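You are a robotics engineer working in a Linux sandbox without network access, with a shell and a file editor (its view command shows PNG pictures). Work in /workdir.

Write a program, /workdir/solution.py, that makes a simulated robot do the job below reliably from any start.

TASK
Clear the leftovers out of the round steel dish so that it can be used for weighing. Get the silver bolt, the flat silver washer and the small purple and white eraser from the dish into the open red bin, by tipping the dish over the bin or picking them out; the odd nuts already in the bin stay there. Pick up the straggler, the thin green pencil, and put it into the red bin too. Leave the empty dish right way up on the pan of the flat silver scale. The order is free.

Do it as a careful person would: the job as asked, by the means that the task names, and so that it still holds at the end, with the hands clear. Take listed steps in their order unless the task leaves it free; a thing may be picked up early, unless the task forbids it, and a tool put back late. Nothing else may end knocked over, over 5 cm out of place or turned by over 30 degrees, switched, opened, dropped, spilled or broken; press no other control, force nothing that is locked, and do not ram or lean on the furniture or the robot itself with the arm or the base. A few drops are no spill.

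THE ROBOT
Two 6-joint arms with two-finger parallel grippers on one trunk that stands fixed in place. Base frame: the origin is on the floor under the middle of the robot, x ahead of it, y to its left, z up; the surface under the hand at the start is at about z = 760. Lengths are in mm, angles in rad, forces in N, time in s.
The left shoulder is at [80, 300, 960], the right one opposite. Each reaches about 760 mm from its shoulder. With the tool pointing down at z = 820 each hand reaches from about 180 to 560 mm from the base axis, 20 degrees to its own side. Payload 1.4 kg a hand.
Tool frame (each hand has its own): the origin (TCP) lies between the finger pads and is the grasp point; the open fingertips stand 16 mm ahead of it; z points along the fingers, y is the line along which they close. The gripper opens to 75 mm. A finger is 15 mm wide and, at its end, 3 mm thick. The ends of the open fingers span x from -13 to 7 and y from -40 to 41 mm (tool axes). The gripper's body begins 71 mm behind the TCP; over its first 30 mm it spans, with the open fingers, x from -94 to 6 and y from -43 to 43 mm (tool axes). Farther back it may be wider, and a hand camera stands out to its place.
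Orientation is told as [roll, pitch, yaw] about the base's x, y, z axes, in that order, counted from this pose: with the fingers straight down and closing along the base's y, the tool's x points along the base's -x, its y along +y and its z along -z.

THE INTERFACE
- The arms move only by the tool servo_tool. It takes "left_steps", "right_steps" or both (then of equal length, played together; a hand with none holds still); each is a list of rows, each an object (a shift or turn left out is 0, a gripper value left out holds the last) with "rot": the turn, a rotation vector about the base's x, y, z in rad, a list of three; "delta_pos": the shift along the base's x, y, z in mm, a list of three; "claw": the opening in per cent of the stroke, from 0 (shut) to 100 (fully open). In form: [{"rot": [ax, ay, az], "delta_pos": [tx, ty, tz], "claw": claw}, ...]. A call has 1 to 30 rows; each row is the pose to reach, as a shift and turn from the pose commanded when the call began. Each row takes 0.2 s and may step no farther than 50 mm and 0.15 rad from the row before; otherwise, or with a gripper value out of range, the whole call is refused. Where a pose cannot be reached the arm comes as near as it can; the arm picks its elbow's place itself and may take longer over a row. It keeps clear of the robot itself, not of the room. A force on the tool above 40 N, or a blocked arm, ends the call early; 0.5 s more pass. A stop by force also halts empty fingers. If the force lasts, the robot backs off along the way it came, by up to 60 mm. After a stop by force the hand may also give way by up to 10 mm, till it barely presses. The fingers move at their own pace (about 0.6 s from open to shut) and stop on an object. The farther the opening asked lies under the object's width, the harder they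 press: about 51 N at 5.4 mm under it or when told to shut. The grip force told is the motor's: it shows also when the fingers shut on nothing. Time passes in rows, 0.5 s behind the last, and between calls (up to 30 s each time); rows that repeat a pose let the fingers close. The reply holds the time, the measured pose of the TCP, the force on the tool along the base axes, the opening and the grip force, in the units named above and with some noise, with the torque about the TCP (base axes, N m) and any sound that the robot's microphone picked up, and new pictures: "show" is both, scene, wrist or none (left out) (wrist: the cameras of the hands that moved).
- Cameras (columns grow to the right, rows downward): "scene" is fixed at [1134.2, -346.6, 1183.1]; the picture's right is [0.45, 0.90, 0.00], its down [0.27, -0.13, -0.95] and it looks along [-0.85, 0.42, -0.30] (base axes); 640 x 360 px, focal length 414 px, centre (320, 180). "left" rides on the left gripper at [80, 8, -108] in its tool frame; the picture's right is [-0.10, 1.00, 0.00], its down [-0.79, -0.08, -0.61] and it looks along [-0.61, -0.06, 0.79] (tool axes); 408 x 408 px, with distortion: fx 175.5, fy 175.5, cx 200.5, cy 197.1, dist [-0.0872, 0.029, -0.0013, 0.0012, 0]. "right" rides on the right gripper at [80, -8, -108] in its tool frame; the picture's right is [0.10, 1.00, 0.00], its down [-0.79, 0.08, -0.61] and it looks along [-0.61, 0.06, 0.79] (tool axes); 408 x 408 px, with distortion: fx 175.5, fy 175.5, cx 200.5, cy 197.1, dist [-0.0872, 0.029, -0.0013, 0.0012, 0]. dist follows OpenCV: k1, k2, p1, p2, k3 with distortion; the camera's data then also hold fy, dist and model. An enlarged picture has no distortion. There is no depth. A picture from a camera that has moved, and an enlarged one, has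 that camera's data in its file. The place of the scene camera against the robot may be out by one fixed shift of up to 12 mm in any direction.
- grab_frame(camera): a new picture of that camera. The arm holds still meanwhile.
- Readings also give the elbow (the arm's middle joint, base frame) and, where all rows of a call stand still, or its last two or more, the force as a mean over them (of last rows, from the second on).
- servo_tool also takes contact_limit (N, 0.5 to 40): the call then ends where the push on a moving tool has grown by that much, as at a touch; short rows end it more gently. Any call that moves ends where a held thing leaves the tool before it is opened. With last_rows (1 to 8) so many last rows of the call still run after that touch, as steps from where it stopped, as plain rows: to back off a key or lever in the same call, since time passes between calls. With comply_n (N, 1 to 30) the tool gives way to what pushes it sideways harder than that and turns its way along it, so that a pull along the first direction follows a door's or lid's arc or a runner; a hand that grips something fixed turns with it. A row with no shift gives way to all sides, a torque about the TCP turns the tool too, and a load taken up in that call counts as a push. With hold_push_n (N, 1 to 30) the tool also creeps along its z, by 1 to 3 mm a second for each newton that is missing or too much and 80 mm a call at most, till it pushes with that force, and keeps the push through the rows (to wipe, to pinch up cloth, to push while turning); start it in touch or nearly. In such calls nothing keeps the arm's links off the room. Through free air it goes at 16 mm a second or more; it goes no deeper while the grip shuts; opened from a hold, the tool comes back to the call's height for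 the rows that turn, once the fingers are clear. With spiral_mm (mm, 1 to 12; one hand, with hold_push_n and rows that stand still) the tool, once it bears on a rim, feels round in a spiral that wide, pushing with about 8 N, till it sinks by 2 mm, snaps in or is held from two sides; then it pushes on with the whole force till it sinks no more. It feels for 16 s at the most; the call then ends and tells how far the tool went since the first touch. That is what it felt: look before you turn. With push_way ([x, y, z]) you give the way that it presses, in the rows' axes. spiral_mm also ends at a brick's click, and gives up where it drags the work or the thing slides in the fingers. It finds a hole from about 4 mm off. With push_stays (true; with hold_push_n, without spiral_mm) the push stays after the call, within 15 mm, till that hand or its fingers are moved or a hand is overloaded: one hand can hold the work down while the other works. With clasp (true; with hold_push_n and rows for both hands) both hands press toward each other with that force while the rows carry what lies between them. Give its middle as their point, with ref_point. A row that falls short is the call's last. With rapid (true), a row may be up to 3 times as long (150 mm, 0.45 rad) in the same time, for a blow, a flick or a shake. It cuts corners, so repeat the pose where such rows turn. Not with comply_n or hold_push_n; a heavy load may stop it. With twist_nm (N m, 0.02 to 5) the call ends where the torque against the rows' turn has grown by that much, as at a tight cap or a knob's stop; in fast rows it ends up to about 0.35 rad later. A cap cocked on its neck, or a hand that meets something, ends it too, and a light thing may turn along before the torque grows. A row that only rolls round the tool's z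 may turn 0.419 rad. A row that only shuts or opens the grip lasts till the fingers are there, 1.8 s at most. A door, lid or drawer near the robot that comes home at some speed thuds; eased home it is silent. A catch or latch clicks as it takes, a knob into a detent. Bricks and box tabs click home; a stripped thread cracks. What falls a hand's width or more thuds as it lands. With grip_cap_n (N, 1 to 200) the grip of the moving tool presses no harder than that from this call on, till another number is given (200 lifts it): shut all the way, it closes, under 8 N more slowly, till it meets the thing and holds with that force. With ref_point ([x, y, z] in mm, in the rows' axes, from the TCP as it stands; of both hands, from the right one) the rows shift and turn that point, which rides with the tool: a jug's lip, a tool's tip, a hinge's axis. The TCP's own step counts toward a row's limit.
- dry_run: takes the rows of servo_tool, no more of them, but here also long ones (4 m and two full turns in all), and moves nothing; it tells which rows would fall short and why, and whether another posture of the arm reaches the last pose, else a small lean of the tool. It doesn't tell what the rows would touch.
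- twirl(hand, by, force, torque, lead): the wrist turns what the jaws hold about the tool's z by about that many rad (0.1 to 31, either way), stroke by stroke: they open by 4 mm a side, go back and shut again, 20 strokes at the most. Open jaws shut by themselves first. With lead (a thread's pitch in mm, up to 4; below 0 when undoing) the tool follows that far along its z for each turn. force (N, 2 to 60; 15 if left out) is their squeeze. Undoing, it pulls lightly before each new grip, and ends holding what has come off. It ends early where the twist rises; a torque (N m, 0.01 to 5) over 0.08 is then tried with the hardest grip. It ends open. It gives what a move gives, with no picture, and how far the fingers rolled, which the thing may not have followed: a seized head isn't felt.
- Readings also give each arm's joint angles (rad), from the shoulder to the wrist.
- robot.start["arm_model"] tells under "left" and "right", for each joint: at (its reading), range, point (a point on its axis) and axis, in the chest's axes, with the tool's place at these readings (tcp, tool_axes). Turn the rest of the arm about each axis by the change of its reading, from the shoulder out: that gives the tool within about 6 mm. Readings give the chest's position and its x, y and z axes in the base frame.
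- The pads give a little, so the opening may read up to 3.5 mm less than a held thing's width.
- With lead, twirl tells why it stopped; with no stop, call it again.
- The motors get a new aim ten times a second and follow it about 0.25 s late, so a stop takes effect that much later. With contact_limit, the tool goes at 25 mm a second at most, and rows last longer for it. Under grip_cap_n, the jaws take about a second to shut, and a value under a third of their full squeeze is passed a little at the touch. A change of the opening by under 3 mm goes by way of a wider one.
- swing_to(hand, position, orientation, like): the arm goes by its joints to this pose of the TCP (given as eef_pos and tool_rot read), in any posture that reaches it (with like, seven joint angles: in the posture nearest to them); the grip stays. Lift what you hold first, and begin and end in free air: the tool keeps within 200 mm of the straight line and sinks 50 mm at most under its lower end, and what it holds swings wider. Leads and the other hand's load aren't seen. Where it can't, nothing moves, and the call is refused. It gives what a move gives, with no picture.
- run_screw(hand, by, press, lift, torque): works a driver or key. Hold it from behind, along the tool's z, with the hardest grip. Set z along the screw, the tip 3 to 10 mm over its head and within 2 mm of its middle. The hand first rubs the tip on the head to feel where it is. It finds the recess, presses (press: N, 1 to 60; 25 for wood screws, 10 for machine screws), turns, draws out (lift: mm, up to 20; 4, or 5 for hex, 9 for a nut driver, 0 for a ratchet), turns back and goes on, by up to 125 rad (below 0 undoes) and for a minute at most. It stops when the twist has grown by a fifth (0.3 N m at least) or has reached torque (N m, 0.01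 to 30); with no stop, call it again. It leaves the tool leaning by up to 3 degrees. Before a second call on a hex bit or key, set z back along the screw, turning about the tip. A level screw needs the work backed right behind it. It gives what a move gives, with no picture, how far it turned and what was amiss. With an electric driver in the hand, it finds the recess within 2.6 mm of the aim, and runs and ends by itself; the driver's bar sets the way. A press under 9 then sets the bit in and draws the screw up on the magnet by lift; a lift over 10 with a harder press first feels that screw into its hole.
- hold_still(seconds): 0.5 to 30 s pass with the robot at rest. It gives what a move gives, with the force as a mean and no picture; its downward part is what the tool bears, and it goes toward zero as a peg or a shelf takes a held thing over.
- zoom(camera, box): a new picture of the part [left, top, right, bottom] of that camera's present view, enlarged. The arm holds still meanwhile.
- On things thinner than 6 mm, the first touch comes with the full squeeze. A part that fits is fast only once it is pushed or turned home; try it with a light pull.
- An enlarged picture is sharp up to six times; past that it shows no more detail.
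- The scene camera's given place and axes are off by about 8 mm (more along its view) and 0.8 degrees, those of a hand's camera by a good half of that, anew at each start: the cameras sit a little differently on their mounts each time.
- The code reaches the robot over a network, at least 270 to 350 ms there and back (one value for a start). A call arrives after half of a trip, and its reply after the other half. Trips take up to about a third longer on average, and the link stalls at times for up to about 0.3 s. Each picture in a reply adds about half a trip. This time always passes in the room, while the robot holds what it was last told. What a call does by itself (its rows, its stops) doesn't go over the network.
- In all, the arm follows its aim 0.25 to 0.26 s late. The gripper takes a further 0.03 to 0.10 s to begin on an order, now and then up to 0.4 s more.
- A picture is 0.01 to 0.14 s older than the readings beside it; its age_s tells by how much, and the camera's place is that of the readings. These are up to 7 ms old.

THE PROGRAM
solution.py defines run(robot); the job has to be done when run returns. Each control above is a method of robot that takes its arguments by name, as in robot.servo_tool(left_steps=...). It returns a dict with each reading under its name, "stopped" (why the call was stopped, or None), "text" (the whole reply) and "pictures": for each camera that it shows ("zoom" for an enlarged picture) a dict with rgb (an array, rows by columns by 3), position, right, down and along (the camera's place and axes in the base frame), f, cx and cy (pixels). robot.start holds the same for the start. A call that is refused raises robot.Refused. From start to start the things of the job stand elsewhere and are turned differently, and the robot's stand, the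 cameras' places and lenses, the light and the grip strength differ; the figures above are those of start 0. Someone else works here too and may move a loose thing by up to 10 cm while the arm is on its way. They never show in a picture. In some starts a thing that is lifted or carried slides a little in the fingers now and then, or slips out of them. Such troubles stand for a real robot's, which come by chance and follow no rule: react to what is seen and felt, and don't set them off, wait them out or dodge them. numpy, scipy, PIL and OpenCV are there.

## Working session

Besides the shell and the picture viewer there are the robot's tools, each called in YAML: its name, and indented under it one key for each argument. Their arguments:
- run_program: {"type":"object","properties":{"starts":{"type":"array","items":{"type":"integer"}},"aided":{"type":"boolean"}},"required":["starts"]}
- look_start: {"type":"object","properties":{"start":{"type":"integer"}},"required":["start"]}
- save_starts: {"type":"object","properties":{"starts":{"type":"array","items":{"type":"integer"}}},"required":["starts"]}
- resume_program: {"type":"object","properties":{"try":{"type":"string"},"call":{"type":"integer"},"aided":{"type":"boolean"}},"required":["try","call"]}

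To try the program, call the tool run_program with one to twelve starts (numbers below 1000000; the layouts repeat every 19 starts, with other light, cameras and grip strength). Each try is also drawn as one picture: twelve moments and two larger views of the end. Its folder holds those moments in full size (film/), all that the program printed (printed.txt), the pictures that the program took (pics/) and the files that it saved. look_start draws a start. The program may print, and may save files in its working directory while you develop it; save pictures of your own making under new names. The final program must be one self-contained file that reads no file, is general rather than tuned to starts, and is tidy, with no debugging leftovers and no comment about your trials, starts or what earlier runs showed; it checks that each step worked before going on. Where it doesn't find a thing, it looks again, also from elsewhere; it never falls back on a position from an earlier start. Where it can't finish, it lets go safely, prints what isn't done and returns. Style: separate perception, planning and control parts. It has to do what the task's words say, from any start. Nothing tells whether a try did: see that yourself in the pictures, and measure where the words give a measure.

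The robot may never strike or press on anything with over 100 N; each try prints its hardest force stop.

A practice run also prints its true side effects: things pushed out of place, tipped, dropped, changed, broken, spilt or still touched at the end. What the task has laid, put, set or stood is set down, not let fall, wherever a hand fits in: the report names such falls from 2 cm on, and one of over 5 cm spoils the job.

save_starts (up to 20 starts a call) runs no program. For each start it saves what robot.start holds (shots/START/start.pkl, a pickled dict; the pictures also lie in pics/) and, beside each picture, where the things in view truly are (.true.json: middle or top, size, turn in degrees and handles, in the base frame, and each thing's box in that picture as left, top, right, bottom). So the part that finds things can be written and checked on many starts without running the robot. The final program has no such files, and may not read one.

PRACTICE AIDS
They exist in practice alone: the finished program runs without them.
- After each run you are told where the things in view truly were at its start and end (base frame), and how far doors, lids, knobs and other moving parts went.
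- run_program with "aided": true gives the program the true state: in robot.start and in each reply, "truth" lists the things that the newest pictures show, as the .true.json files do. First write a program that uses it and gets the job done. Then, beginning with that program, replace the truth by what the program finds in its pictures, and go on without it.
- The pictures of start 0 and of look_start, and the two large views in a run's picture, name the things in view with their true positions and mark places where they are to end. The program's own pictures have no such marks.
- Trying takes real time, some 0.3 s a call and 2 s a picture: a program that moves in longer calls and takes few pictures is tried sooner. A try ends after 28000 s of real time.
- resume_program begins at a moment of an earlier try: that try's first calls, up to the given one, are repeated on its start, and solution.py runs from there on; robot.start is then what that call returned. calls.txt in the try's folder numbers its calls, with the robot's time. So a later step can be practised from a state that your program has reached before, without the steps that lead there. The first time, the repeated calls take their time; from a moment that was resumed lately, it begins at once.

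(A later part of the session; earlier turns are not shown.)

```bash
cd /workdir && ls runs/016_start103 runs/016_start103/film; cat runs/016_start103/printed.txt; cat t43.py; python - <<'E'
from t43 import *
T={}
for _,_,r in L('015_start43'):
    for t in r.get('truth',[]): T[t['name']]=t
for k,t in T.items(): print(k,{a:b for a,b in t.items() if a not in('name',)})
E
```

```text
runs/016_start103:
calls.txt
film
film.png
pics
printed.txt
solution.py

runs/016_start103/film:
00_0s.png
01_28s.png
02_52s.png
03_84s.png
04_108s.png
05_130s.png
06_164s.png
07_194s.png
08_232s.png
09_299s.png
10_355s.png
11_394s.png
not done: the eraser does not show in the bin
"""newcomers on end-of-run scene pictures"""
from cal import *
def views(run,calls):
    l=L(run); link=FL(l[0][2]); hands={h:Hand(link,h) for h in HANDS}; eyes=Eyes(link,hands); out=[]; T={}
    for n,(name,k,r) in enumerate(l):
        link.reading=r
        for t in r.get('truth',[]): T[t['name']]=t
        if name=='grab_frame':
            c=k['camera']
            if c in HANDS: eyes.learn_mount(hands[c],r['pictures'][c])
            if calls is None and c=='scene' or calls and n in calls: out.append((n,eyes.view_of(c,r['pictures'][c]),dict(T),r['pictures'][c]['rgb']))
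    return out
def fr(t): return flat_pose(*t['centre'][:2],t['foot_top_z'][0],np.radians(t['yaw']))
if __name__=='__main__':
  ims=[]
  for run in sys.argv[1:]:
    vs=views(run,None)
    for n,v,T,rgb in vs[1:][:1]+vs[2:][-1:]:
        solids=[apply(fr(T[NAMES[k]]),KEY_POINTS[k]) for k in('bin','scale','dish')]
        leads=newcomers(vs[0][1],v,solids)
        print(run,n,np.array(leads)[:,:2].round(0).tolist() if leads else [],[(k,T[k]['centre']) for k in('bolt','eraser','washer') if T[k]['centre'][2]<772])
        im=rgb.copy()
        for p in leads: cv2.circle(im,tuple(int(x) for x in v.camera.project(p)),9,(255,255,0))
        ims.append(im[120:,160:])
  sheet(ims,3,'v/a.png')
bolt {'centre': [498.0, 311.0, 775.0], 'size': [58.0, 20.0, 17.0], 'yaw': -145.0, 'tilt': 51, 'foot_top_z': [759.0, 792.0]}
parts bin {'centre': [459.0, 374.0, 822.0], 'size': [150.0, 235.0, 125.0], 'yaw': -153.0, 'tilt': 0, 'foot_top_z': [760.0, 885.0], 'handles': [[407.0, 476.0, 825.0]]}
eraser {'centre': [520.0, 293.0, 776.0], 'size': [62.0, 22.0, 12.0], 'yaw': -153.0, 'tilt': 10, 'foot_top_z': [764.0, 787.0]}
washer {'centre': [451.0, 366.0, 765.0], 'size': [24.0, 24.0, 3.0], 'yaw': 58.0, 'tilt': 0, 'foot_top_z': [764.0, 767.0]}
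pencil {'centre': [488.0, 359.0, 771.0], 'size': [172.0, 8.0, 8.0], 'yaw': 125.0, 'tilt': 139, 'foot_top_z': [762.0, 780.0]}
steel parts dish {'centre': [522.0, -266.0, 799.0], 'size': [150.0, 146.0, 42.0], 'yaw': 170.0, 'tilt': 0, 'foot_top_z': [778.0, 820.0]}
kitchen scale pan {'top': [518.0, -267.0, 778.0], 'size': [146.0, 140.0], 'yaw': -90.0}
kitchen scale tare button {'centre': [414.0, -322.0, 779.0], 'handles': [[414.0, -322.0, 781.0]], 'moves': 'slides', 'axis': [0.0, 0.0, -1.0], 'now': -0.0, 'shut_open': [0.0, 2.0]}
kitchen scale {'centre': [500.0, -267.0, 769.0], 'size': [170.0, 220.0, 18.0], 'yaw': -90.0, 'tilt': 0, 'foot_top_z': [760.0, 778.0]}
marker pen {'centre': [715.0, 163.0, 769.0], 'size': [135.0, 20.0, 18.0], 'yaw': -94.0, 'tilt': 0, 'foot_top_z': [760.0, 778.0]}
run button {'centre': [708.0, -552.0, 814.0], 'handles': [[708.0, -552.0, 820.0]], 'moves': 'slides', 'axis': [0.0, 0.0, -1.0], 'now': -0.0, 'shut_open': [0.0, 4.0]}
square peg {'centre': [815.0, -152.0, 797.0], 'size': [24.0, 24.0, 75.0], 'yaw': -99.0, 'tilt': 0, 'foot_top_z': [760.0, 835.0]}
park button {'centre': [708.0, -604.0, 814.0], 'handles': [[708.0, -604.0, 820.0]], 'moves': 'slides', 'axis': [0.0, 0.0, -1.0], 'now': -0.0, 'shut_open': [0.0, 4.0]}
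joint selector {'centre': [775.0, -528.0, 821.0], 'handles': [[775.0, -528.0, 827.0]], 'moves': 'turns', 'axis': [0.0, 0.0, -1.0], 'pivot': [775.0, -528.0, 810.0], 'now': -67.5, 'shut_open': [-68.0, 68.0]}
nut {'centre': [505.0, 373.0, 768.0], 'size': [19.0, 16.0, 8.0], 'yaw': -47.0, 'tilt': 0, 'foot_top_z': [764.0, 772.0]}
wooden cube {'centre': [805.0, -57.0, 780.0], 'size': [40.0, 40.0, 40.0], 'yaw': -101.0, 'tilt': 0, 'foot_top_z': [760.0, 800.0]}
board eraser {'centre': [785.0, 148.0, 776.0], 'size': [112.0, 50.0, 32.0], 'yaw': -78.0, 'tilt': 0, 'foot_top_z': [760.0, 792.0]}
servo button {'centre': [708.0, -450.0, 814.0], 'handles': [[708.0, -450.0, 820.0]], 'moves': 'slides', 'axis': [0.0, 0.0, -1.0], 'now': -0.0, 'shut_open': [0.0, 4.0]}
rig speed dial {'centre': [757.0, 648.0, 816.0], 'handles': [[757.0, 648.0, 822.0]], 'moves': 'turns', 'axis': [0.0, 0.0, -1.0], 'pivot': [757.0, 648.0, 805.0], 'now': -50.0, 'shut_open': [-50.0, 50.0]}
rig power switch {'centre': [757.0, 726.0, 816.0], 'handles': [[757.0, 726.0, 822.0]], 'moves': 'turns', 'axis': [0.0, 0.0, -1.0], 'pivot': [757.0, 726.0, 805.0], 'now': 0.0, 'shut_open': [0.0, 90.0]}
jog minus button {'centre': [765.0, -598.0, 814.0], 'handles': [[765.0, -598.0, 820.0]], 'moves': 'slides', 'axis': [0.0, 0.0, -1.0], 'now': -0.0, 'shut_open': [0.0, 4.0]}
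upright button {'centre': [708.0, -501.0, 814.0], 'handles': [[708.0, -501.0, 820.0]], 'moves': 'slides', 'axis': [0.0, 0.0, -1.0], 'now': -0.0, 'shut_open': [0.0, 4.0]}
console power switch {'centre': [779.0, -455.0, 821.0], 'handles': [[779.0, -455.0, 827.0]], 'moves': 'turns', 'axis': [0.0, 0.0, -1.0], 'pivot': [779.0, -455.0, 810.0], 'now': 0.0, 'shut_open': [0.0, 90.0]}
```

```bash
cd /workdir && cat src/e_shapes.py
```

```text
class Sighting:
    """A thing found in one view.

    frame is its level pose as the arm's readings would place it, tilt the turn by which the
    camera truly differs from its reading, support how much of the outline in view the picture
    bears out, and seen how much of the outline is in view.
    """

    def __init__(self, frame, support, seen, tilt=(0.0, 0.0)):
        self.frame, self.support, self.seen, self.tilt = frame, support, seen, -np.append(tilt, 0)

    @property
    def weight(self):
        return self.support * min(1.0, self.seen / 0.7)

    def seeming(self, view):
        """The pose at which the thing shows to the view's camera."""
        return view.misread(-self.tilt[:2]) @ self.frame


def weight(sighting):
    return sighting.weight if sighting else 0.0


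def line_through(points):
    """The middle and the direction of the straight line that fits the points best."""
    middle = points.mean(axis=0)
    return middle, np.linalg.svd(points - middle, full_matrices=False)[2][0]


def nudged(frame, numbers):
    """A pose shifted by the first three numbers and turned about the vertical by the fourth."""
    return pose(frame[:3, 3] + numbers[..., :3], about(UP, numbers[..., 3]) @ frame[:3, :3])


class Shape:
    """How one kind of thing shows in a view. A kind gives rough guesses and fits a pose near each."""

    def find(self, view, height, low, high):
        """The best sighting of the thing standing at that height between two corners, or None."""
        guesses = list(self.guesses(view, height, np.asarray(low, float), np.asarray(high, float)))
        return self.near(view, max(guesses, key=lambda guess: weight(self.fit(view, guess)))) if guesses else None

    def near(self, view, guess):
        """The best sighting of the thing at or close to a pose, or None."""
        return max((self.fit(view, shifted(guess, by)) for by in np.vstack([np.zeros(3), ring(14, 0, 5)])), key=weight)


class SteelShape(Shape):
    """A thing that mirrors its surroundings. Poses are sampled to find the one that lies best on the edges."""

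    CELL, CLEAR = 3.0, 0.45

    def showing(self, view, frame):
        """Which points of the outline the thing itself does not hide."""
        return np.arange(len(self.outline.points))

    def search(self, view, place, spread, oddness=lambda numbers: 0):
        """The numbers, about spread from 0 and not too odd, for which place(numbers) fits best; the support; the share seen."""
        random, which = np.random.default_rng(0), self.showing(view, place(np.zeros(6)))
        draws = random.normal(size=(4000, 6))
        for blur, keep, jitter, step in ((3.5, 150, 0.25, 3), (2.5, 60, 0.12, 2), (1.5, 30, 0.06, 2), (1.0, 15, 0.03, 1), (1.0, 1, 0, 1)):
            pixels, normals = self.outline.seen_by(view.camera, place(draws * spread), which[::step])
            scores = np.sum(sample(view.edge_field(blur), pixels) * doubled(normals), axis=-1).mean(axis=-1)
            scores -= 0.002 * (np.sum(draws ** 2, axis=1) + oddness(draws * spread))
            best = np.argsort(-scores)[:keep]
            draws = np.vstack([draws[best], np.repeat(draws[best], 1200 // keep, axis=0) + jitter * random.normal(size=(1200, 6))])
        numbers, seen = draws[0] * spread, view.open_at(pixels[best[0]]).mean()
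        return numbers, scores[best[0]] / self.CLEAR / max(seen, 0.3) * self.likeness(view, place(numbers)), seen

    def fit(self, view, guess):
        """Samples shifts, distances, turns and camera tilts; whatever the tilt, the top stays near the guess's line of sight."""
        def level_pose(numbers):
            sight = apply(inverse(view.misread(numbers[..., 4:])), [view.camera.place, guess[:3, 3] + UP * self.HEIGHT])
            top = sight[..., 1, :] + numbers[..., 2:3] * (sight[..., 1, :] - sight[..., 0, :])
            return pose(top - UP * self.HEIGHT + numbers[..., :3] * (1, 1, 0), about(UP, numbers[..., 3]) @ guess[:3, :3])

        numbers, support, seen = self.search(
            view, lambda numbers: view.misread(numbers[..., 4:]) @ level_pose(numbers),
            np.array([9, 9, view.size_doubt, self.YAW_DOUBT, view.tilt_doubt, view.tilt_doubt]),
            lambda numbers: ((level_pose(numbers)[..., 2, 3] - guess[2, 3]) / view.height_doubt) ** 2)
        frame = level_pose(numbers)
        steepness = unit(view.camera.place - frame[:3, 3] - UP * self.HEIGHT)[2]
        return Sighting(frame, support * np.clip(steepness / 0.2, 0, 1), seen, numbers[4:])

    def votes(self, edges, frame):
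        """How well the thing's top edge, turned and scaled by frame, fits the edge map at each cell."""
        points, along = self.top.points @ frame[:2].T / self.CELL, unit(self.top.along @ frame[:2].T)
        half = int(np.abs(points).max()) + 4
        kernel = np.zeros((2 * half + 1, 2 * half + 1, 2), np.float32)
        cells = np.round(points).astype(int) + half
        np.add.at(kernel, (cells[:, 1], cells[:, 0]), -doubled(along) / len(points))
        return sum(cv2.filter2D(part, -1, weights, borderType=cv2.BORDER_CONSTANT)
                   for part, weights in zip(cv2.split(edges), cv2.split(cv2.GaussianBlur(kernel, (0, 0), 0.9))))

    def peaks(self, votes, low, count):
        """The x, y and layer of the strongest separate peaks in a stack of vote maps."""
        best = votes.max(axis=0)
        rows, columns = np.nonzero((best == ndimage.maximum_filter(best, 5)) & (best > 0.08))
        order = np.argsort(-best[rows, columns])[:count]
        return [(*(low + self.CELL * np.array([columns[i], rows[i]])), votes[:, rows[i], columns[i]].argmax()) for i in order]


def colourless_share(view, points):
    """The share of the visible points where the picture has hardly any colour and is not black."""
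    colours = view.values(view.rgb, points)
    if len(colours) == 0:
        return 0.0
    return np.mean((np.ptp(colours, axis=1) < 0.25 * colours.max(axis=1)) & (colours.max(axis=1) > 35))


class DishShape(SteelShape):
    HEIGHT, YAW_DOUBT = DISH_HEIGHT, 0.0
    top = Outline([loop(ring(DISH_RADIUS, DISH_HEIGHT - 1, 144))], 20)
    outline = Outline([loop(ring(DISH_RADIUS, DISH_HEIGHT - 1, 72)), loop(ring(62, 9, 40)), loop(ring(63, 9, 40))], 20)

    def sight_lines(self, view, frame, points):
        """The ways from points of the dish to the camera, and how far from its axis they pass the rim's level."""
        to_eye = apply(inverse(frame), view.camera.place[None])[0] - points
        at_rim = points + to_eye * ((DISH_HEIGHT - points[..., 2:]) / np.maximum(to_eye[..., 2:], 1.0))
        return to_eye, np.hypot(at_rim[..., 0], at_rim[..., 1])

    def showing(self, view, frame):
        """The rim, the floor's edge where it shows inside the rim, and the wall's foot where it shows outside."""
        points, line = self.outline.points, self.outline.line
        to_eye, radius = self.sight_lines(view, frame, points)
        facing = np.sum(to_eye * (unit(points * (1, 1, 0)) - UP * np.tan(DISH_FLARE)), axis=1) > 0
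        return np.flatnonzero((line == 0) | ((line == 1) & (radius < DISH_RADIUS - 5)) | ((line == 2) & facing & (radius > DISH_RADIUS + 5)))

    def likeness(self, view, frame):
        inside = np.vstack([ring(radius, DISH_HEIGHT, 16) for radius in (30, 50, 65)])
        return np.clip(colourless_share(view, apply(frame, inside)) / 0.65, 0, 1)

    def guesses(self, view, height, low, high):
        edges = view.edge_map(height + DISH_HEIGHT, low - 90, high + 90, self.CELL)
        votes = np.array([self.votes(edges, np.eye(3) * size) for size in np.exp(view.size_doubt * np.linspace(-2, 2, 7))])
        return [flat_pose(x, y, height, 0) for x, y, _ in self.peaks(votes, low - 90, 7)]

    def fit_held(self, view, grip):
        """How the dish hangs in the fingers, where it may have slid and swung, and how well the picture bears that out."""
        def fit_near(start):
            def held(numbers):
                return pose(numbers[..., :3], turn(numbers[..., 3:])) @ inverse(start)

            numbers, support, seen = self.search(view, lambda numbers: view.tool @ held(numbers), np.array([4, 2, 4, 0.05, 0.08, 0.05]))
            return inverse(held(numbers)), support * min(1.0, seen / 0.6)

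        at_tip = pose((0, 0, FINGERTIP))
        fits = [fit_near(shifted(grip, -slide * DISH_WALL) @ at_tip @ pose(axes=turn((0, swing, 0))) @ inverse(at_tip))
                for slide in (0, 9) for swing in (0, -0.2, 0.2, -0.4, 0.4)]
        return fit_near(max(fits, key=lambda fit: fit[1] - 0.15 * gap(fit[0], grip)[1])[0])

    def contents(self, view, frame):
        """The points, in the base frame, where something shows on the dish's floor."""
        floor = np.stack([*np.meshgrid(*[np.arange(-64.0, 65)] * 2), np.full((129, 129), DISH_FLOOR)], axis=-1)
        pixels = view.camera.project(apply(frame, floor))
        usable = view.open_at(pixels) & (self.sight_lines(view, frame, floor)[1] < DISH_RADIUS - 10) & (np.hypot(*floor.T[:2]) < 52)
        grey = sample(view.grey, pixels)
        detail = np.abs(cv2.GaussianBlur(grey, (0, 0), 1.0) - cv2.GaussianBlur(grey, (0, 0), 2.5))
        return apply(frame, floor[usable & ((detail > 0.03) | (sample(view.purple, pixels) > 0.5))])


class ScaleShape(SteelShape):
    HEIGHT, YAW_DOUBT = SCALE_SIZE[2], 0.05
    EDGE = loop(np.vstack([(SCALE_SIZE / (2, 2, 1) - (19, 19, 1)) * (x, y, 1) + 19 * heading((k + np.linspace(0, 1, 5)) * np.pi / 2)
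                           for k, (x, y) in enumerate(((1, 1), (-1, 1), (-1, -1), (1, -1)))]))
    DISPLAY = loop(np.array([(-30, -99, 18), (30, -99, 18), (30, -75, 18), (-30, -75, 18)]))
    BUTTON = loop(ring(9, 20, 10) + (55, -87, 0))
    top = Outline([EDGE], 3)
    outline = Outline([EDGE, DISPLAY, BUTTON], 7)

    def likeness(self, view, frame):
        """The face is plain grey, with a greenish display at its front."""
        face = view.values(view.tint, apply(frame, np.column_stack(grid(np.linspace(-70, 70, 6), np.linspace(-65, 95, 7), (18,)))))
        display = view.values(view.tint, apply(frame, np.column_stack(grid(np.linspace(-25, 25, 8), (-94, -87, -80), (18,)))))
        if len(face) < 8:
            return 0.0
        marked = 0.8 if len(display) < 12 else np.clip(0.4 + (display.mean() - np.median(face)) / 0.04, 0.4, 1)
        return np.clip(np.mean(np.abs(face) < 0.05) / 0.85, 0, 1) ** 2 * marked

    def guesses(self, view, height, low, high):
        edges = view.edge_map(height + SCALE_SIZE[2], low - 140, high + 140, self.CELL)
        layers = list(itertools.product(np.radians(np.arange(0, 180, 4)), np.exp(view.size_doubt * np.linspace(-1.5, 1.5, 4))))
        votes = np.array([self.votes(edges, about(UP, yaw) * size) for yaw, size in layers])
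        return [flat_pose(x, y, height, layers[layer][0] + flip) for x, y, layer in self.peaks(votes, low - 140, 5) for flip in (0, np.pi)]


class BinShape(Shape):
    """The bin is fitted by the outline of the red patch that it makes."""

    corners = np.array([(x * (BIN_SIZE[0] / 2 - BIN_TAPER * (1 - z)), y * (BIN_SIZE[1] / 2 - BIN_TAPER * (1 - z)), z * BIN_SIZE[2])
                        for x, y, z in itertools.product((-1, 1), (-1, 1), (0, 1))])
    lip = corners[[0, 4]] + (corners[[1, 5]] - corners[[0, 4]]) * BIN_FRONT / BIN_SIZE[2]
    outline = Outline([corners[[0, 1, 3, 7, 5, 4, 6, 2, 0, 4]], corners[[2, 3]], corners[[6, 7]], lip], 8)
    FACES = np.array([np.vstack([corners[[4, 0]], lip]), corners[[0, 1, 3, 2]], corners[[4, 5, 7, 6]],
                      corners[[2, 3, 7, 6]], corners[[0, 2, 6, 4]]])
    LABEL = np.array([[(-55, -116, 28), (55, -116, 28), (55, -116, 55), (-55, -116, 55)]], float)

    def cover(self, camera, frame, faces, shrink=1):
        """The mask of the pixels that the faces fill, in a picture shrunk by that much."""
        mask = np.zeros(camera.size[::-1] // shrink, np.uint8)
        share = np.arange(4)[:, None] / 4
        rims = (faces[:, :, None] * (1 - share) + np.roll(faces, -1, axis=1)[:, :, None] * share).reshape(len(faces), -1, 3)
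        for rim in camera.project(apply(frame, rims)):
            rim = rim[rim[:, 0] > -9000]
            if len(rim) > 2:
                cv2.fillPoly(mask, [np.round((rim + 0.5) / shrink * 4 - 2).astype(np.int32)], 1, shift=2)
        return mask

    def red_patch(self, view):
        """The large red patches and the mask of usable pixels, both at half size."""
        free = cv2.resize(view.free, None, fx=0.5, fy=0.5, interpolation=cv2.INTER_AREA) > 0.99
        red = cv2.resize(view.red, None, fx=0.5, fy=0.5, interpolation=cv2.INTER_AREA) > 0.5
        labels, count = ndimage.label(ndimage.binary_dilation(red, iterations=2))
        sizes = np.bincount(labels[red], minlength=count + 1)
        return red & free & (sizes[labels] >= max(0.15 * sizes.max(), 60)), free

    def overlap(self, view, frame, red, free):
        """How well the red patch and the bin at that pose cover each other, from 0 to 1."""
        cover = self.cover(view.camera, frame, self.FACES, 2)
        if apply(inverse(frame), view.camera.place[None])[0, 1] < -BIN_SIZE[1] / 2:
            cover &= 1 - self.cover(view.camera, frame, self.LABEL, 2)
        cover = (cover > 0) & free
        return (cover & red).sum() / max((cover | red).sum(), 1)

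    def shows_inside(self, view, frame, mask):
        """How many pixels of a mask lie within the bin's opening."""
        return int(np.sum((mask > 0.5) & (view.free > 0) & (self.cover(view.camera, frame, self.corners[None, [1, 3, 7, 5]]) > 0)))

    def guesses(self, view, height, low, high):
        red, free = self.red_patch(view)
        if red.sum() < 150:
            return []
        middle = view.camera.on_level(2 * np.argwhere(red).mean(axis=0)[::-1], height + 60)
        found = []
        for yaw in np.radians(np.arange(0, 360, 30)):
            state = np.array([middle[0], middle[1], yaw])
            score = self.overlap(view, flat_pose(*state[:2], height, yaw), red, free)
            for size in (32, 16, 8, 4):
                for _ in range(4):
                    trials = state + np.vstack([np.eye(3), -np.eye(3)]) * (size, size, size / 130)
                    scores = [self.overlap(view, flat_pose(x, y, height, angle), red, free) for x, y, angle in trials]
                    if max(scores) <= score:
                        break
                    state, score = trials[np.argmax(scores)], max(scores)
            found.append((score, state))
        found.sort(key=lambda entry: -entry[0])
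        frames = [flat_pose(x, y, height, yaw) for _, (x, y, yaw) in found[:4]]
        return frames + [frames[0] @ flat_pose(0, 0, 0, np.pi)]

    def match(self, view, frame, reach):
        """The points on the bin's contour, where the picture shows them, their normals, clarity and share."""
        pixels, normals = self.outline.seen_by(view.camera, frame)
        cover = self.cover(view.camera, frame, self.FACES).astype(np.float32)
        inward = sample(cover, pixels + 3 * normals) - sample(cover, pixels - 3 * normals)
        contour, normals = np.abs(inward) > 0.7, -normals * np.sign(inward)[:, None]
        which = np.flatnonzero(contour & view.open_at(pixels + (reach + 1) * normals) & view.open_at(pixels - (reach + 1) * normals))
        if len(which) < 12:
            return None
        offset, clarity = falling_edges(view.red, pixels[which], normals[which], reach)
        seen = len(which) / (contour.sum() + np.sum(~view.camera.sees(pixels, 3)) / 2)
        return which, pixels[which] + offset[:, None] * normals[which], normals[which], clarity, seen

    def fit(self, view, guess):
        """Draws the contour from a guess onto the nearest edges of the red."""
        def place(numbers):
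            return view.misread(numbers[..., 4:]) @ nudged(guess, numbers)

        doubt = np.array([40, 40, view.height_doubt, 0.3, view.tilt_doubt, view.tilt_doubt])
        numbers, probes = np.zeros(6), np.vstack([np.zeros(6), np.diag(doubt * 1e-3)])
        for reach in (9, 6, 6, 4, 3, 2, 2):
            matched = self.match(view, place(numbers), reach)
            if matched is None:
                return None
            which, found, normals, clarity, seen = matched
            for _ in range(3):
                misses = np.sum((view.camera.project(apply(place(numbers + probes), self.outline.points[which])) - found) * normals, -1)
                slopes = (misses[1:] - misses[0]).T * 1e3
                weights = clarity ** 2 / (1 + (misses[0] / max(0.8, reach / 3)) ** 2) * min(1, 40 / len(which)) / max(0.6, reach / 5) ** 2
                normal = slopes.T @ (weights[:, None] * slopes) + np.eye(6)
                numbers = numbers - doubt * np.linalg.solve(normal, slopes.T @ (weights * misses[0]) + numbers / doubt)
        support = np.mean(np.minimum(clarity / 0.6, 1) * np.exp(-0.5 * misses[0] ** 2)) - 0.004 * np.sum((numbers / doubt) ** 2)
        likeness = np.clip(self.overlap(view, place(numbers), *self.red_patch(view)) / 0.95, 0, 1) ** 3
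        return Sighting(nudged(guess, numbers), support * likeness, seen, numbers[4:])


class PencilShape(Shape):
    """The pencil shows as a thin green line with a wooden point at one end, a ferrule at the other."""

    GREEN_LENGTH, GREEN_OFFSET = 128.0, 5.0

    def guesses(self, view, height, low, high):
        labels, _ = ndimage.label((view.green > 0.085) & (view.free > 0), np.ones((3, 3)))
        for number in np.flatnonzero(np.bincount(labels.ravel())[1:] >= 20) + 1:
            points = view.camera.on_level(np.argwhere(labels == number)[:, ::-1], height + PENCIL_RADIUS)
            middle, along = line_through(points)
            if np.all(middle[:2] > low - 60) and np.all(middle[:2] < high + 60):
                yield flat_pose(*middle[:2], height, np.arctan2(along[1], along[0]))

    def strip(self, view, middle, along, steps):
        """The greenness across the line at each step along it, and where the line is in view."""
        spine = middle + steps[:, None] * along
        pixels = view.camera.project(spine)
        run = unit(view.camera.project(spine + along) - pixels)
        depth = np.maximum((spine - view.camera.place) @ view.camera.frame[:3, 2], 30)
        across = run[:, ::-1] * (1, -1) * np.maximum(view.camera.focal[0] * PENCIL_RADIUS / depth, 1.5)[:, None]
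        spots = pixels[:, None] + np.linspace(-4, 4, 17)[:, None] * across[:, None]
        return spots, sample(view.green, spots), view.open_at(pixels)

    def fit(self, view, guess):
        middle, along, height = guess[:3, 3] + UP * PENCIL_RADIUS, guess[:3, 0], guess[2, 3]
        steps = np.arange(-180.0, 181.0, 2.0)
        for _ in range(3):
            spots, green, in_view = self.strip(view, middle, along, steps)
            core, flanks = green[:, 6:11].max(axis=1), np.maximum(green[:, :2].mean(axis=1), green[:, -2:].mean(axis=1))
            thin = in_view & (core > 0.07) & (core > flanks + 0.06)
            if thin.sum() < 8:
                return None
            thin &= core > 0.4 * np.median(core[thin])
            runs, _ = ndimage.label(ndimage.binary_closing(thin, np.ones(21)))
            thin &= runs == np.bincount(runs[thin]).argmax()
            if thin.sum() < 8:
                return None
            weights = np.maximum(green[thin, 3:14] - 0.4 * core[thin, None], 0)
            centres = np.sum(spots[thin, 3:14] * weights[..., None], axis=1) / weights.sum(axis=1)[:, None]
            points = view.camera.on_level(centres, height + PENCIL_RADIUS)
            middle, along = line_through(points)
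        first, last = np.sort((points - middle) @ along)[[0, -1]] + (-1, 1)
        beyond = view.camera.project(middle + np.array([first - np.arange(3, 11, 2), last + np.arange(3, 11, 2)])[..., None] * along)
        ends = view.open_at(beyond).all(axis=1)
        colours = sample(view.rgb, beyond).mean(axis=1)
        wooden = (colours[:, 0] - colours[:, 2]) / (colours[:, 0] + 15)
        length, doubt = last - first, 0.2 if view.tool is None else 0.35
        if ends.all():
            centre, point_ahead = (first + last) / 2, wooden[1] > wooden[0]
            support = np.exp(-0.5 * (np.log(length / self.GREEN_LENGTH) / doubt) ** 2)
        else:
            centre = first + self.GREEN_LENGTH / 2 if ends[0] else last - self.GREEN_LENGTH / 2 if ends[1] else 0.0
            point_ahead = wooden[0] < 0.15 if ends[0] else wooden[1] > 0.15
            support = np.exp(-0.5 * (np.log(max(length / self.GREEN_LENGTH, 1)) / doubt) ** 2) * min(1.0, length / 50)
        middle = middle + centre * along
        along = along if point_ahead else -along
        x, y, _ = middle - self.GREEN_OFFSET * along
        evenness = np.clip(2.6 * thin.sum() / (np.ptp(steps[thin]) + 2), 0, 1)
        return Sighting(flat_pose(x, y, height, np.arctan2(along[1], along[0])), support * evenness, (0.3, 0.5, 1.0)[ends.sum()])


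class PartShape(Shape):
    """A bolt, washer or eraser shows as a small lone patch with sharp edges, silver or purple, on the plain bench."""

    MIDDLE, LEAST, MOST = 6.0, np.array([17.0, 9.0]), np.array([100.0, 52.0])

    def find(self, view, height, low, high):
        return self.fit(view, flat_pose(*(np.add(low, high) / 2), height, 0), 75)

    def near(self, view, guess):
        return self.fit(view, guess, 25)

    def fit(self, view, guess, reach):
        """The part that is nearest to a guess and within reach of it, or None. In a heap, only the purple stands out."""
        steps = np.arange(-reach - 70.0, reach + 71.0)
        plane = guess[:3, 3] + np.stack(np.broadcast_arrays(steps, steps[:, None], self.MIDDLE), axis=-1)
        pixels = view.camera.project(plane)
        colours, purple, seen = sample(view.rgb, pixels) + 10, sample(view.purple, pixels) > 0.5, view.open_at(pixels)
        sharp = seen & (sample(np.abs(view.grey - cv2.GaussianBlur(view.grey, (0, 0), 1.2)), pixels) > 0.03)
        bright, filled = colours.max(axis=-1), self.solid(sharp | purple)
        silver = (np.ptp(colours, axis=-1) < 0.2 * bright) & (bright > 0.4 * np.median(bright[seen] if seen.any() else bright))
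        lone = [Sighting(frame, self.loneness(patch, colours, seen & ~filled), 1.0)
                for patch, frame in self.patches(filled, plane, guess, reach) if (silver | purple)[patch].mean() > 0.8]
        found = ([sighting for sighting in lone if sighting.support > 0.74]
                 or [Sighting(frame, 1.0, 1.0) for _, frame in self.patches(self.solid(purple), plane, guess, reach)])
        return min(found, key=lambda sighting: gap(sighting.frame, guess)[0], default=None)

    def solid(self, mask):
        """The mask with its gaps and holes filled, and without its thin lines."""
        return ndimage.binary_opening(ndimage.binary_fill_holes(ndimage.binary_closing(mask, np.ones((5, 5)))), np.ones((6, 6)))

    def patches(self, mask, plane, guess, reach):
        """The mask's patches that are of a part's size and within reach of the guess, each with its pose."""
        labels, count = ndimage.label(mask)
        for patch in (labels == number for number in range(1, count + 1)):
            middle, along = line_through(plane[patch])
            size = np.ptp(plane[patch] @ np.column_stack([along, np.cross(UP, along)]), axis=0)
            if np.all((self.LEAST < size) & (size < self.MOST)) and np.linalg.norm((middle - guess[:3, 3])[:2]) < reach:
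                yaw = np.arctan2(along[1], along[0]) if size[0] > 1.4 * size[1] else yaw_of(guess)
                yield patch, flat_pose(*middle[:2], guess[2, 3], yaw)

    def loneness(self, patch, colours, plain):
        """1 where bare, at most shaded bench surrounds a patch; far less where a plain face of another tone joins it."""
        away = ndimage.distance_transform_edt(~patch)
        around, bench = (away > 3) & (away < 12), plain & (away > 25) & (away < 45)
        if not bench.any():
            return 0.0
        tones = np.log(colours[around] / np.median(colours[bench], axis=0))
        bare = (np.ptp(tones, axis=1) < 0.06) & (np.abs(tones.mean(axis=1) + 0.4) < 0.5)
        return np.mean(plain[around] * np.where(bare, 1, -3))


SHAPES = {"bin": BinShape(), "dish": DishShape(), "scale": ScaleShape(), "pencil": PencilShape(), "part": PartShape()}


def newcomers(before, now, solids):
    """The places on the bench where a fixed camera shows small things that it did not show before.

    solids are sets of points that span the known things; what shows in front of those is left out.
    """
    usable = (now.free * before.free).astype(np.uint8)
    for points in solids:
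        cv2.fillConvexPoly(usable, cv2.convexHull(now.camera.project(points).astype(np.int32)), 0)
    usable = cv2.erode(usable, np.ones((21, 15), np.uint8))
    fine = [view.grey - cv2.GaussianBlur(view.grey, (0, 0), 3.0) for view in (before, now)]
    fresh = (np.minimum(np.abs(fine[1]), np.abs(fine[1] - fine[0])) > 0.06) & (usable > 0)
    labels, count = ndimage.label(ndimage.binary_dilation(fresh, iterations=2))
    sizes = np.bincount(labels[fresh], minlength=count + 1)
    return [now.camera.on_level(np.argwhere(labels == number).mean(axis=0)[::-1], TABLE + 5) - UP * 5
            for number in np.argsort(-sizes) if sizes[number] >= 6]


def find_fingertips(picture, expected):
    """The pixels of the two open fingertips near the expected ones, or None if they don't stand out."""
    rows, columns = np.mgrid[-20:41, -30:31] / 2.0
    bright = cv2.resize(np.log(picture["rgb"].max(axis=2).astype(np.float32) + 10), None, fx=2, fy=2, interpolation=cv2.INTER_CUBIC)
    tips = []
    for outward, (column, row) in zip((-1, 1), np.round(2 * expected).astype(int)):
        wedge = (rows > 0) & (outward * columns > -1 - 0.15 * rows) & (outward * columns < 1 + 0.6 * rows)
        window = np.minimum(bright[row - 70:row + 91, column - 80:column + 81], np.float32(np.log(140)))
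        scores = cv2.matchTemplate(window, cv2.GaussianBlur(1 - wedge.astype(np.float32), (0, 0), 1.5), cv2.TM_CCOEFF_NORMED)
        _, best, _, (right, down) = cv2.minMaxLoc(scores)
        if best < 0.85:
            return None
        tips.append((np.array([column + right - 50, row + down - 50]) - 0.5) / 2)
    return np.array(tips)


def mount_error(picture, tool):
    """How far a hand camera truly sits from its given place (tool axes), told by the open fingertips."""
    camera = Camera.of(picture)
    camera = camera.at(inverse(tool) @ camera.frame)
    tips = np.array([(8.0, side * (STROKE / 2 + 1.5), FINGERTIP - 2) for side in (-1, 1)])
    pixels = find_fingertips(picture, camera.project(tips))
    if pixels is None:
        return None
    across = np.array([np.eye(3) - np.outer(ray, ray) for ray in camera.rays(pixels)])
    error = np.linalg.solve(across.sum(axis=0), np.einsum("nij,nj->i", across, tips - camera.place))
    return error if np.linalg.norm(error) < 25 else None
```

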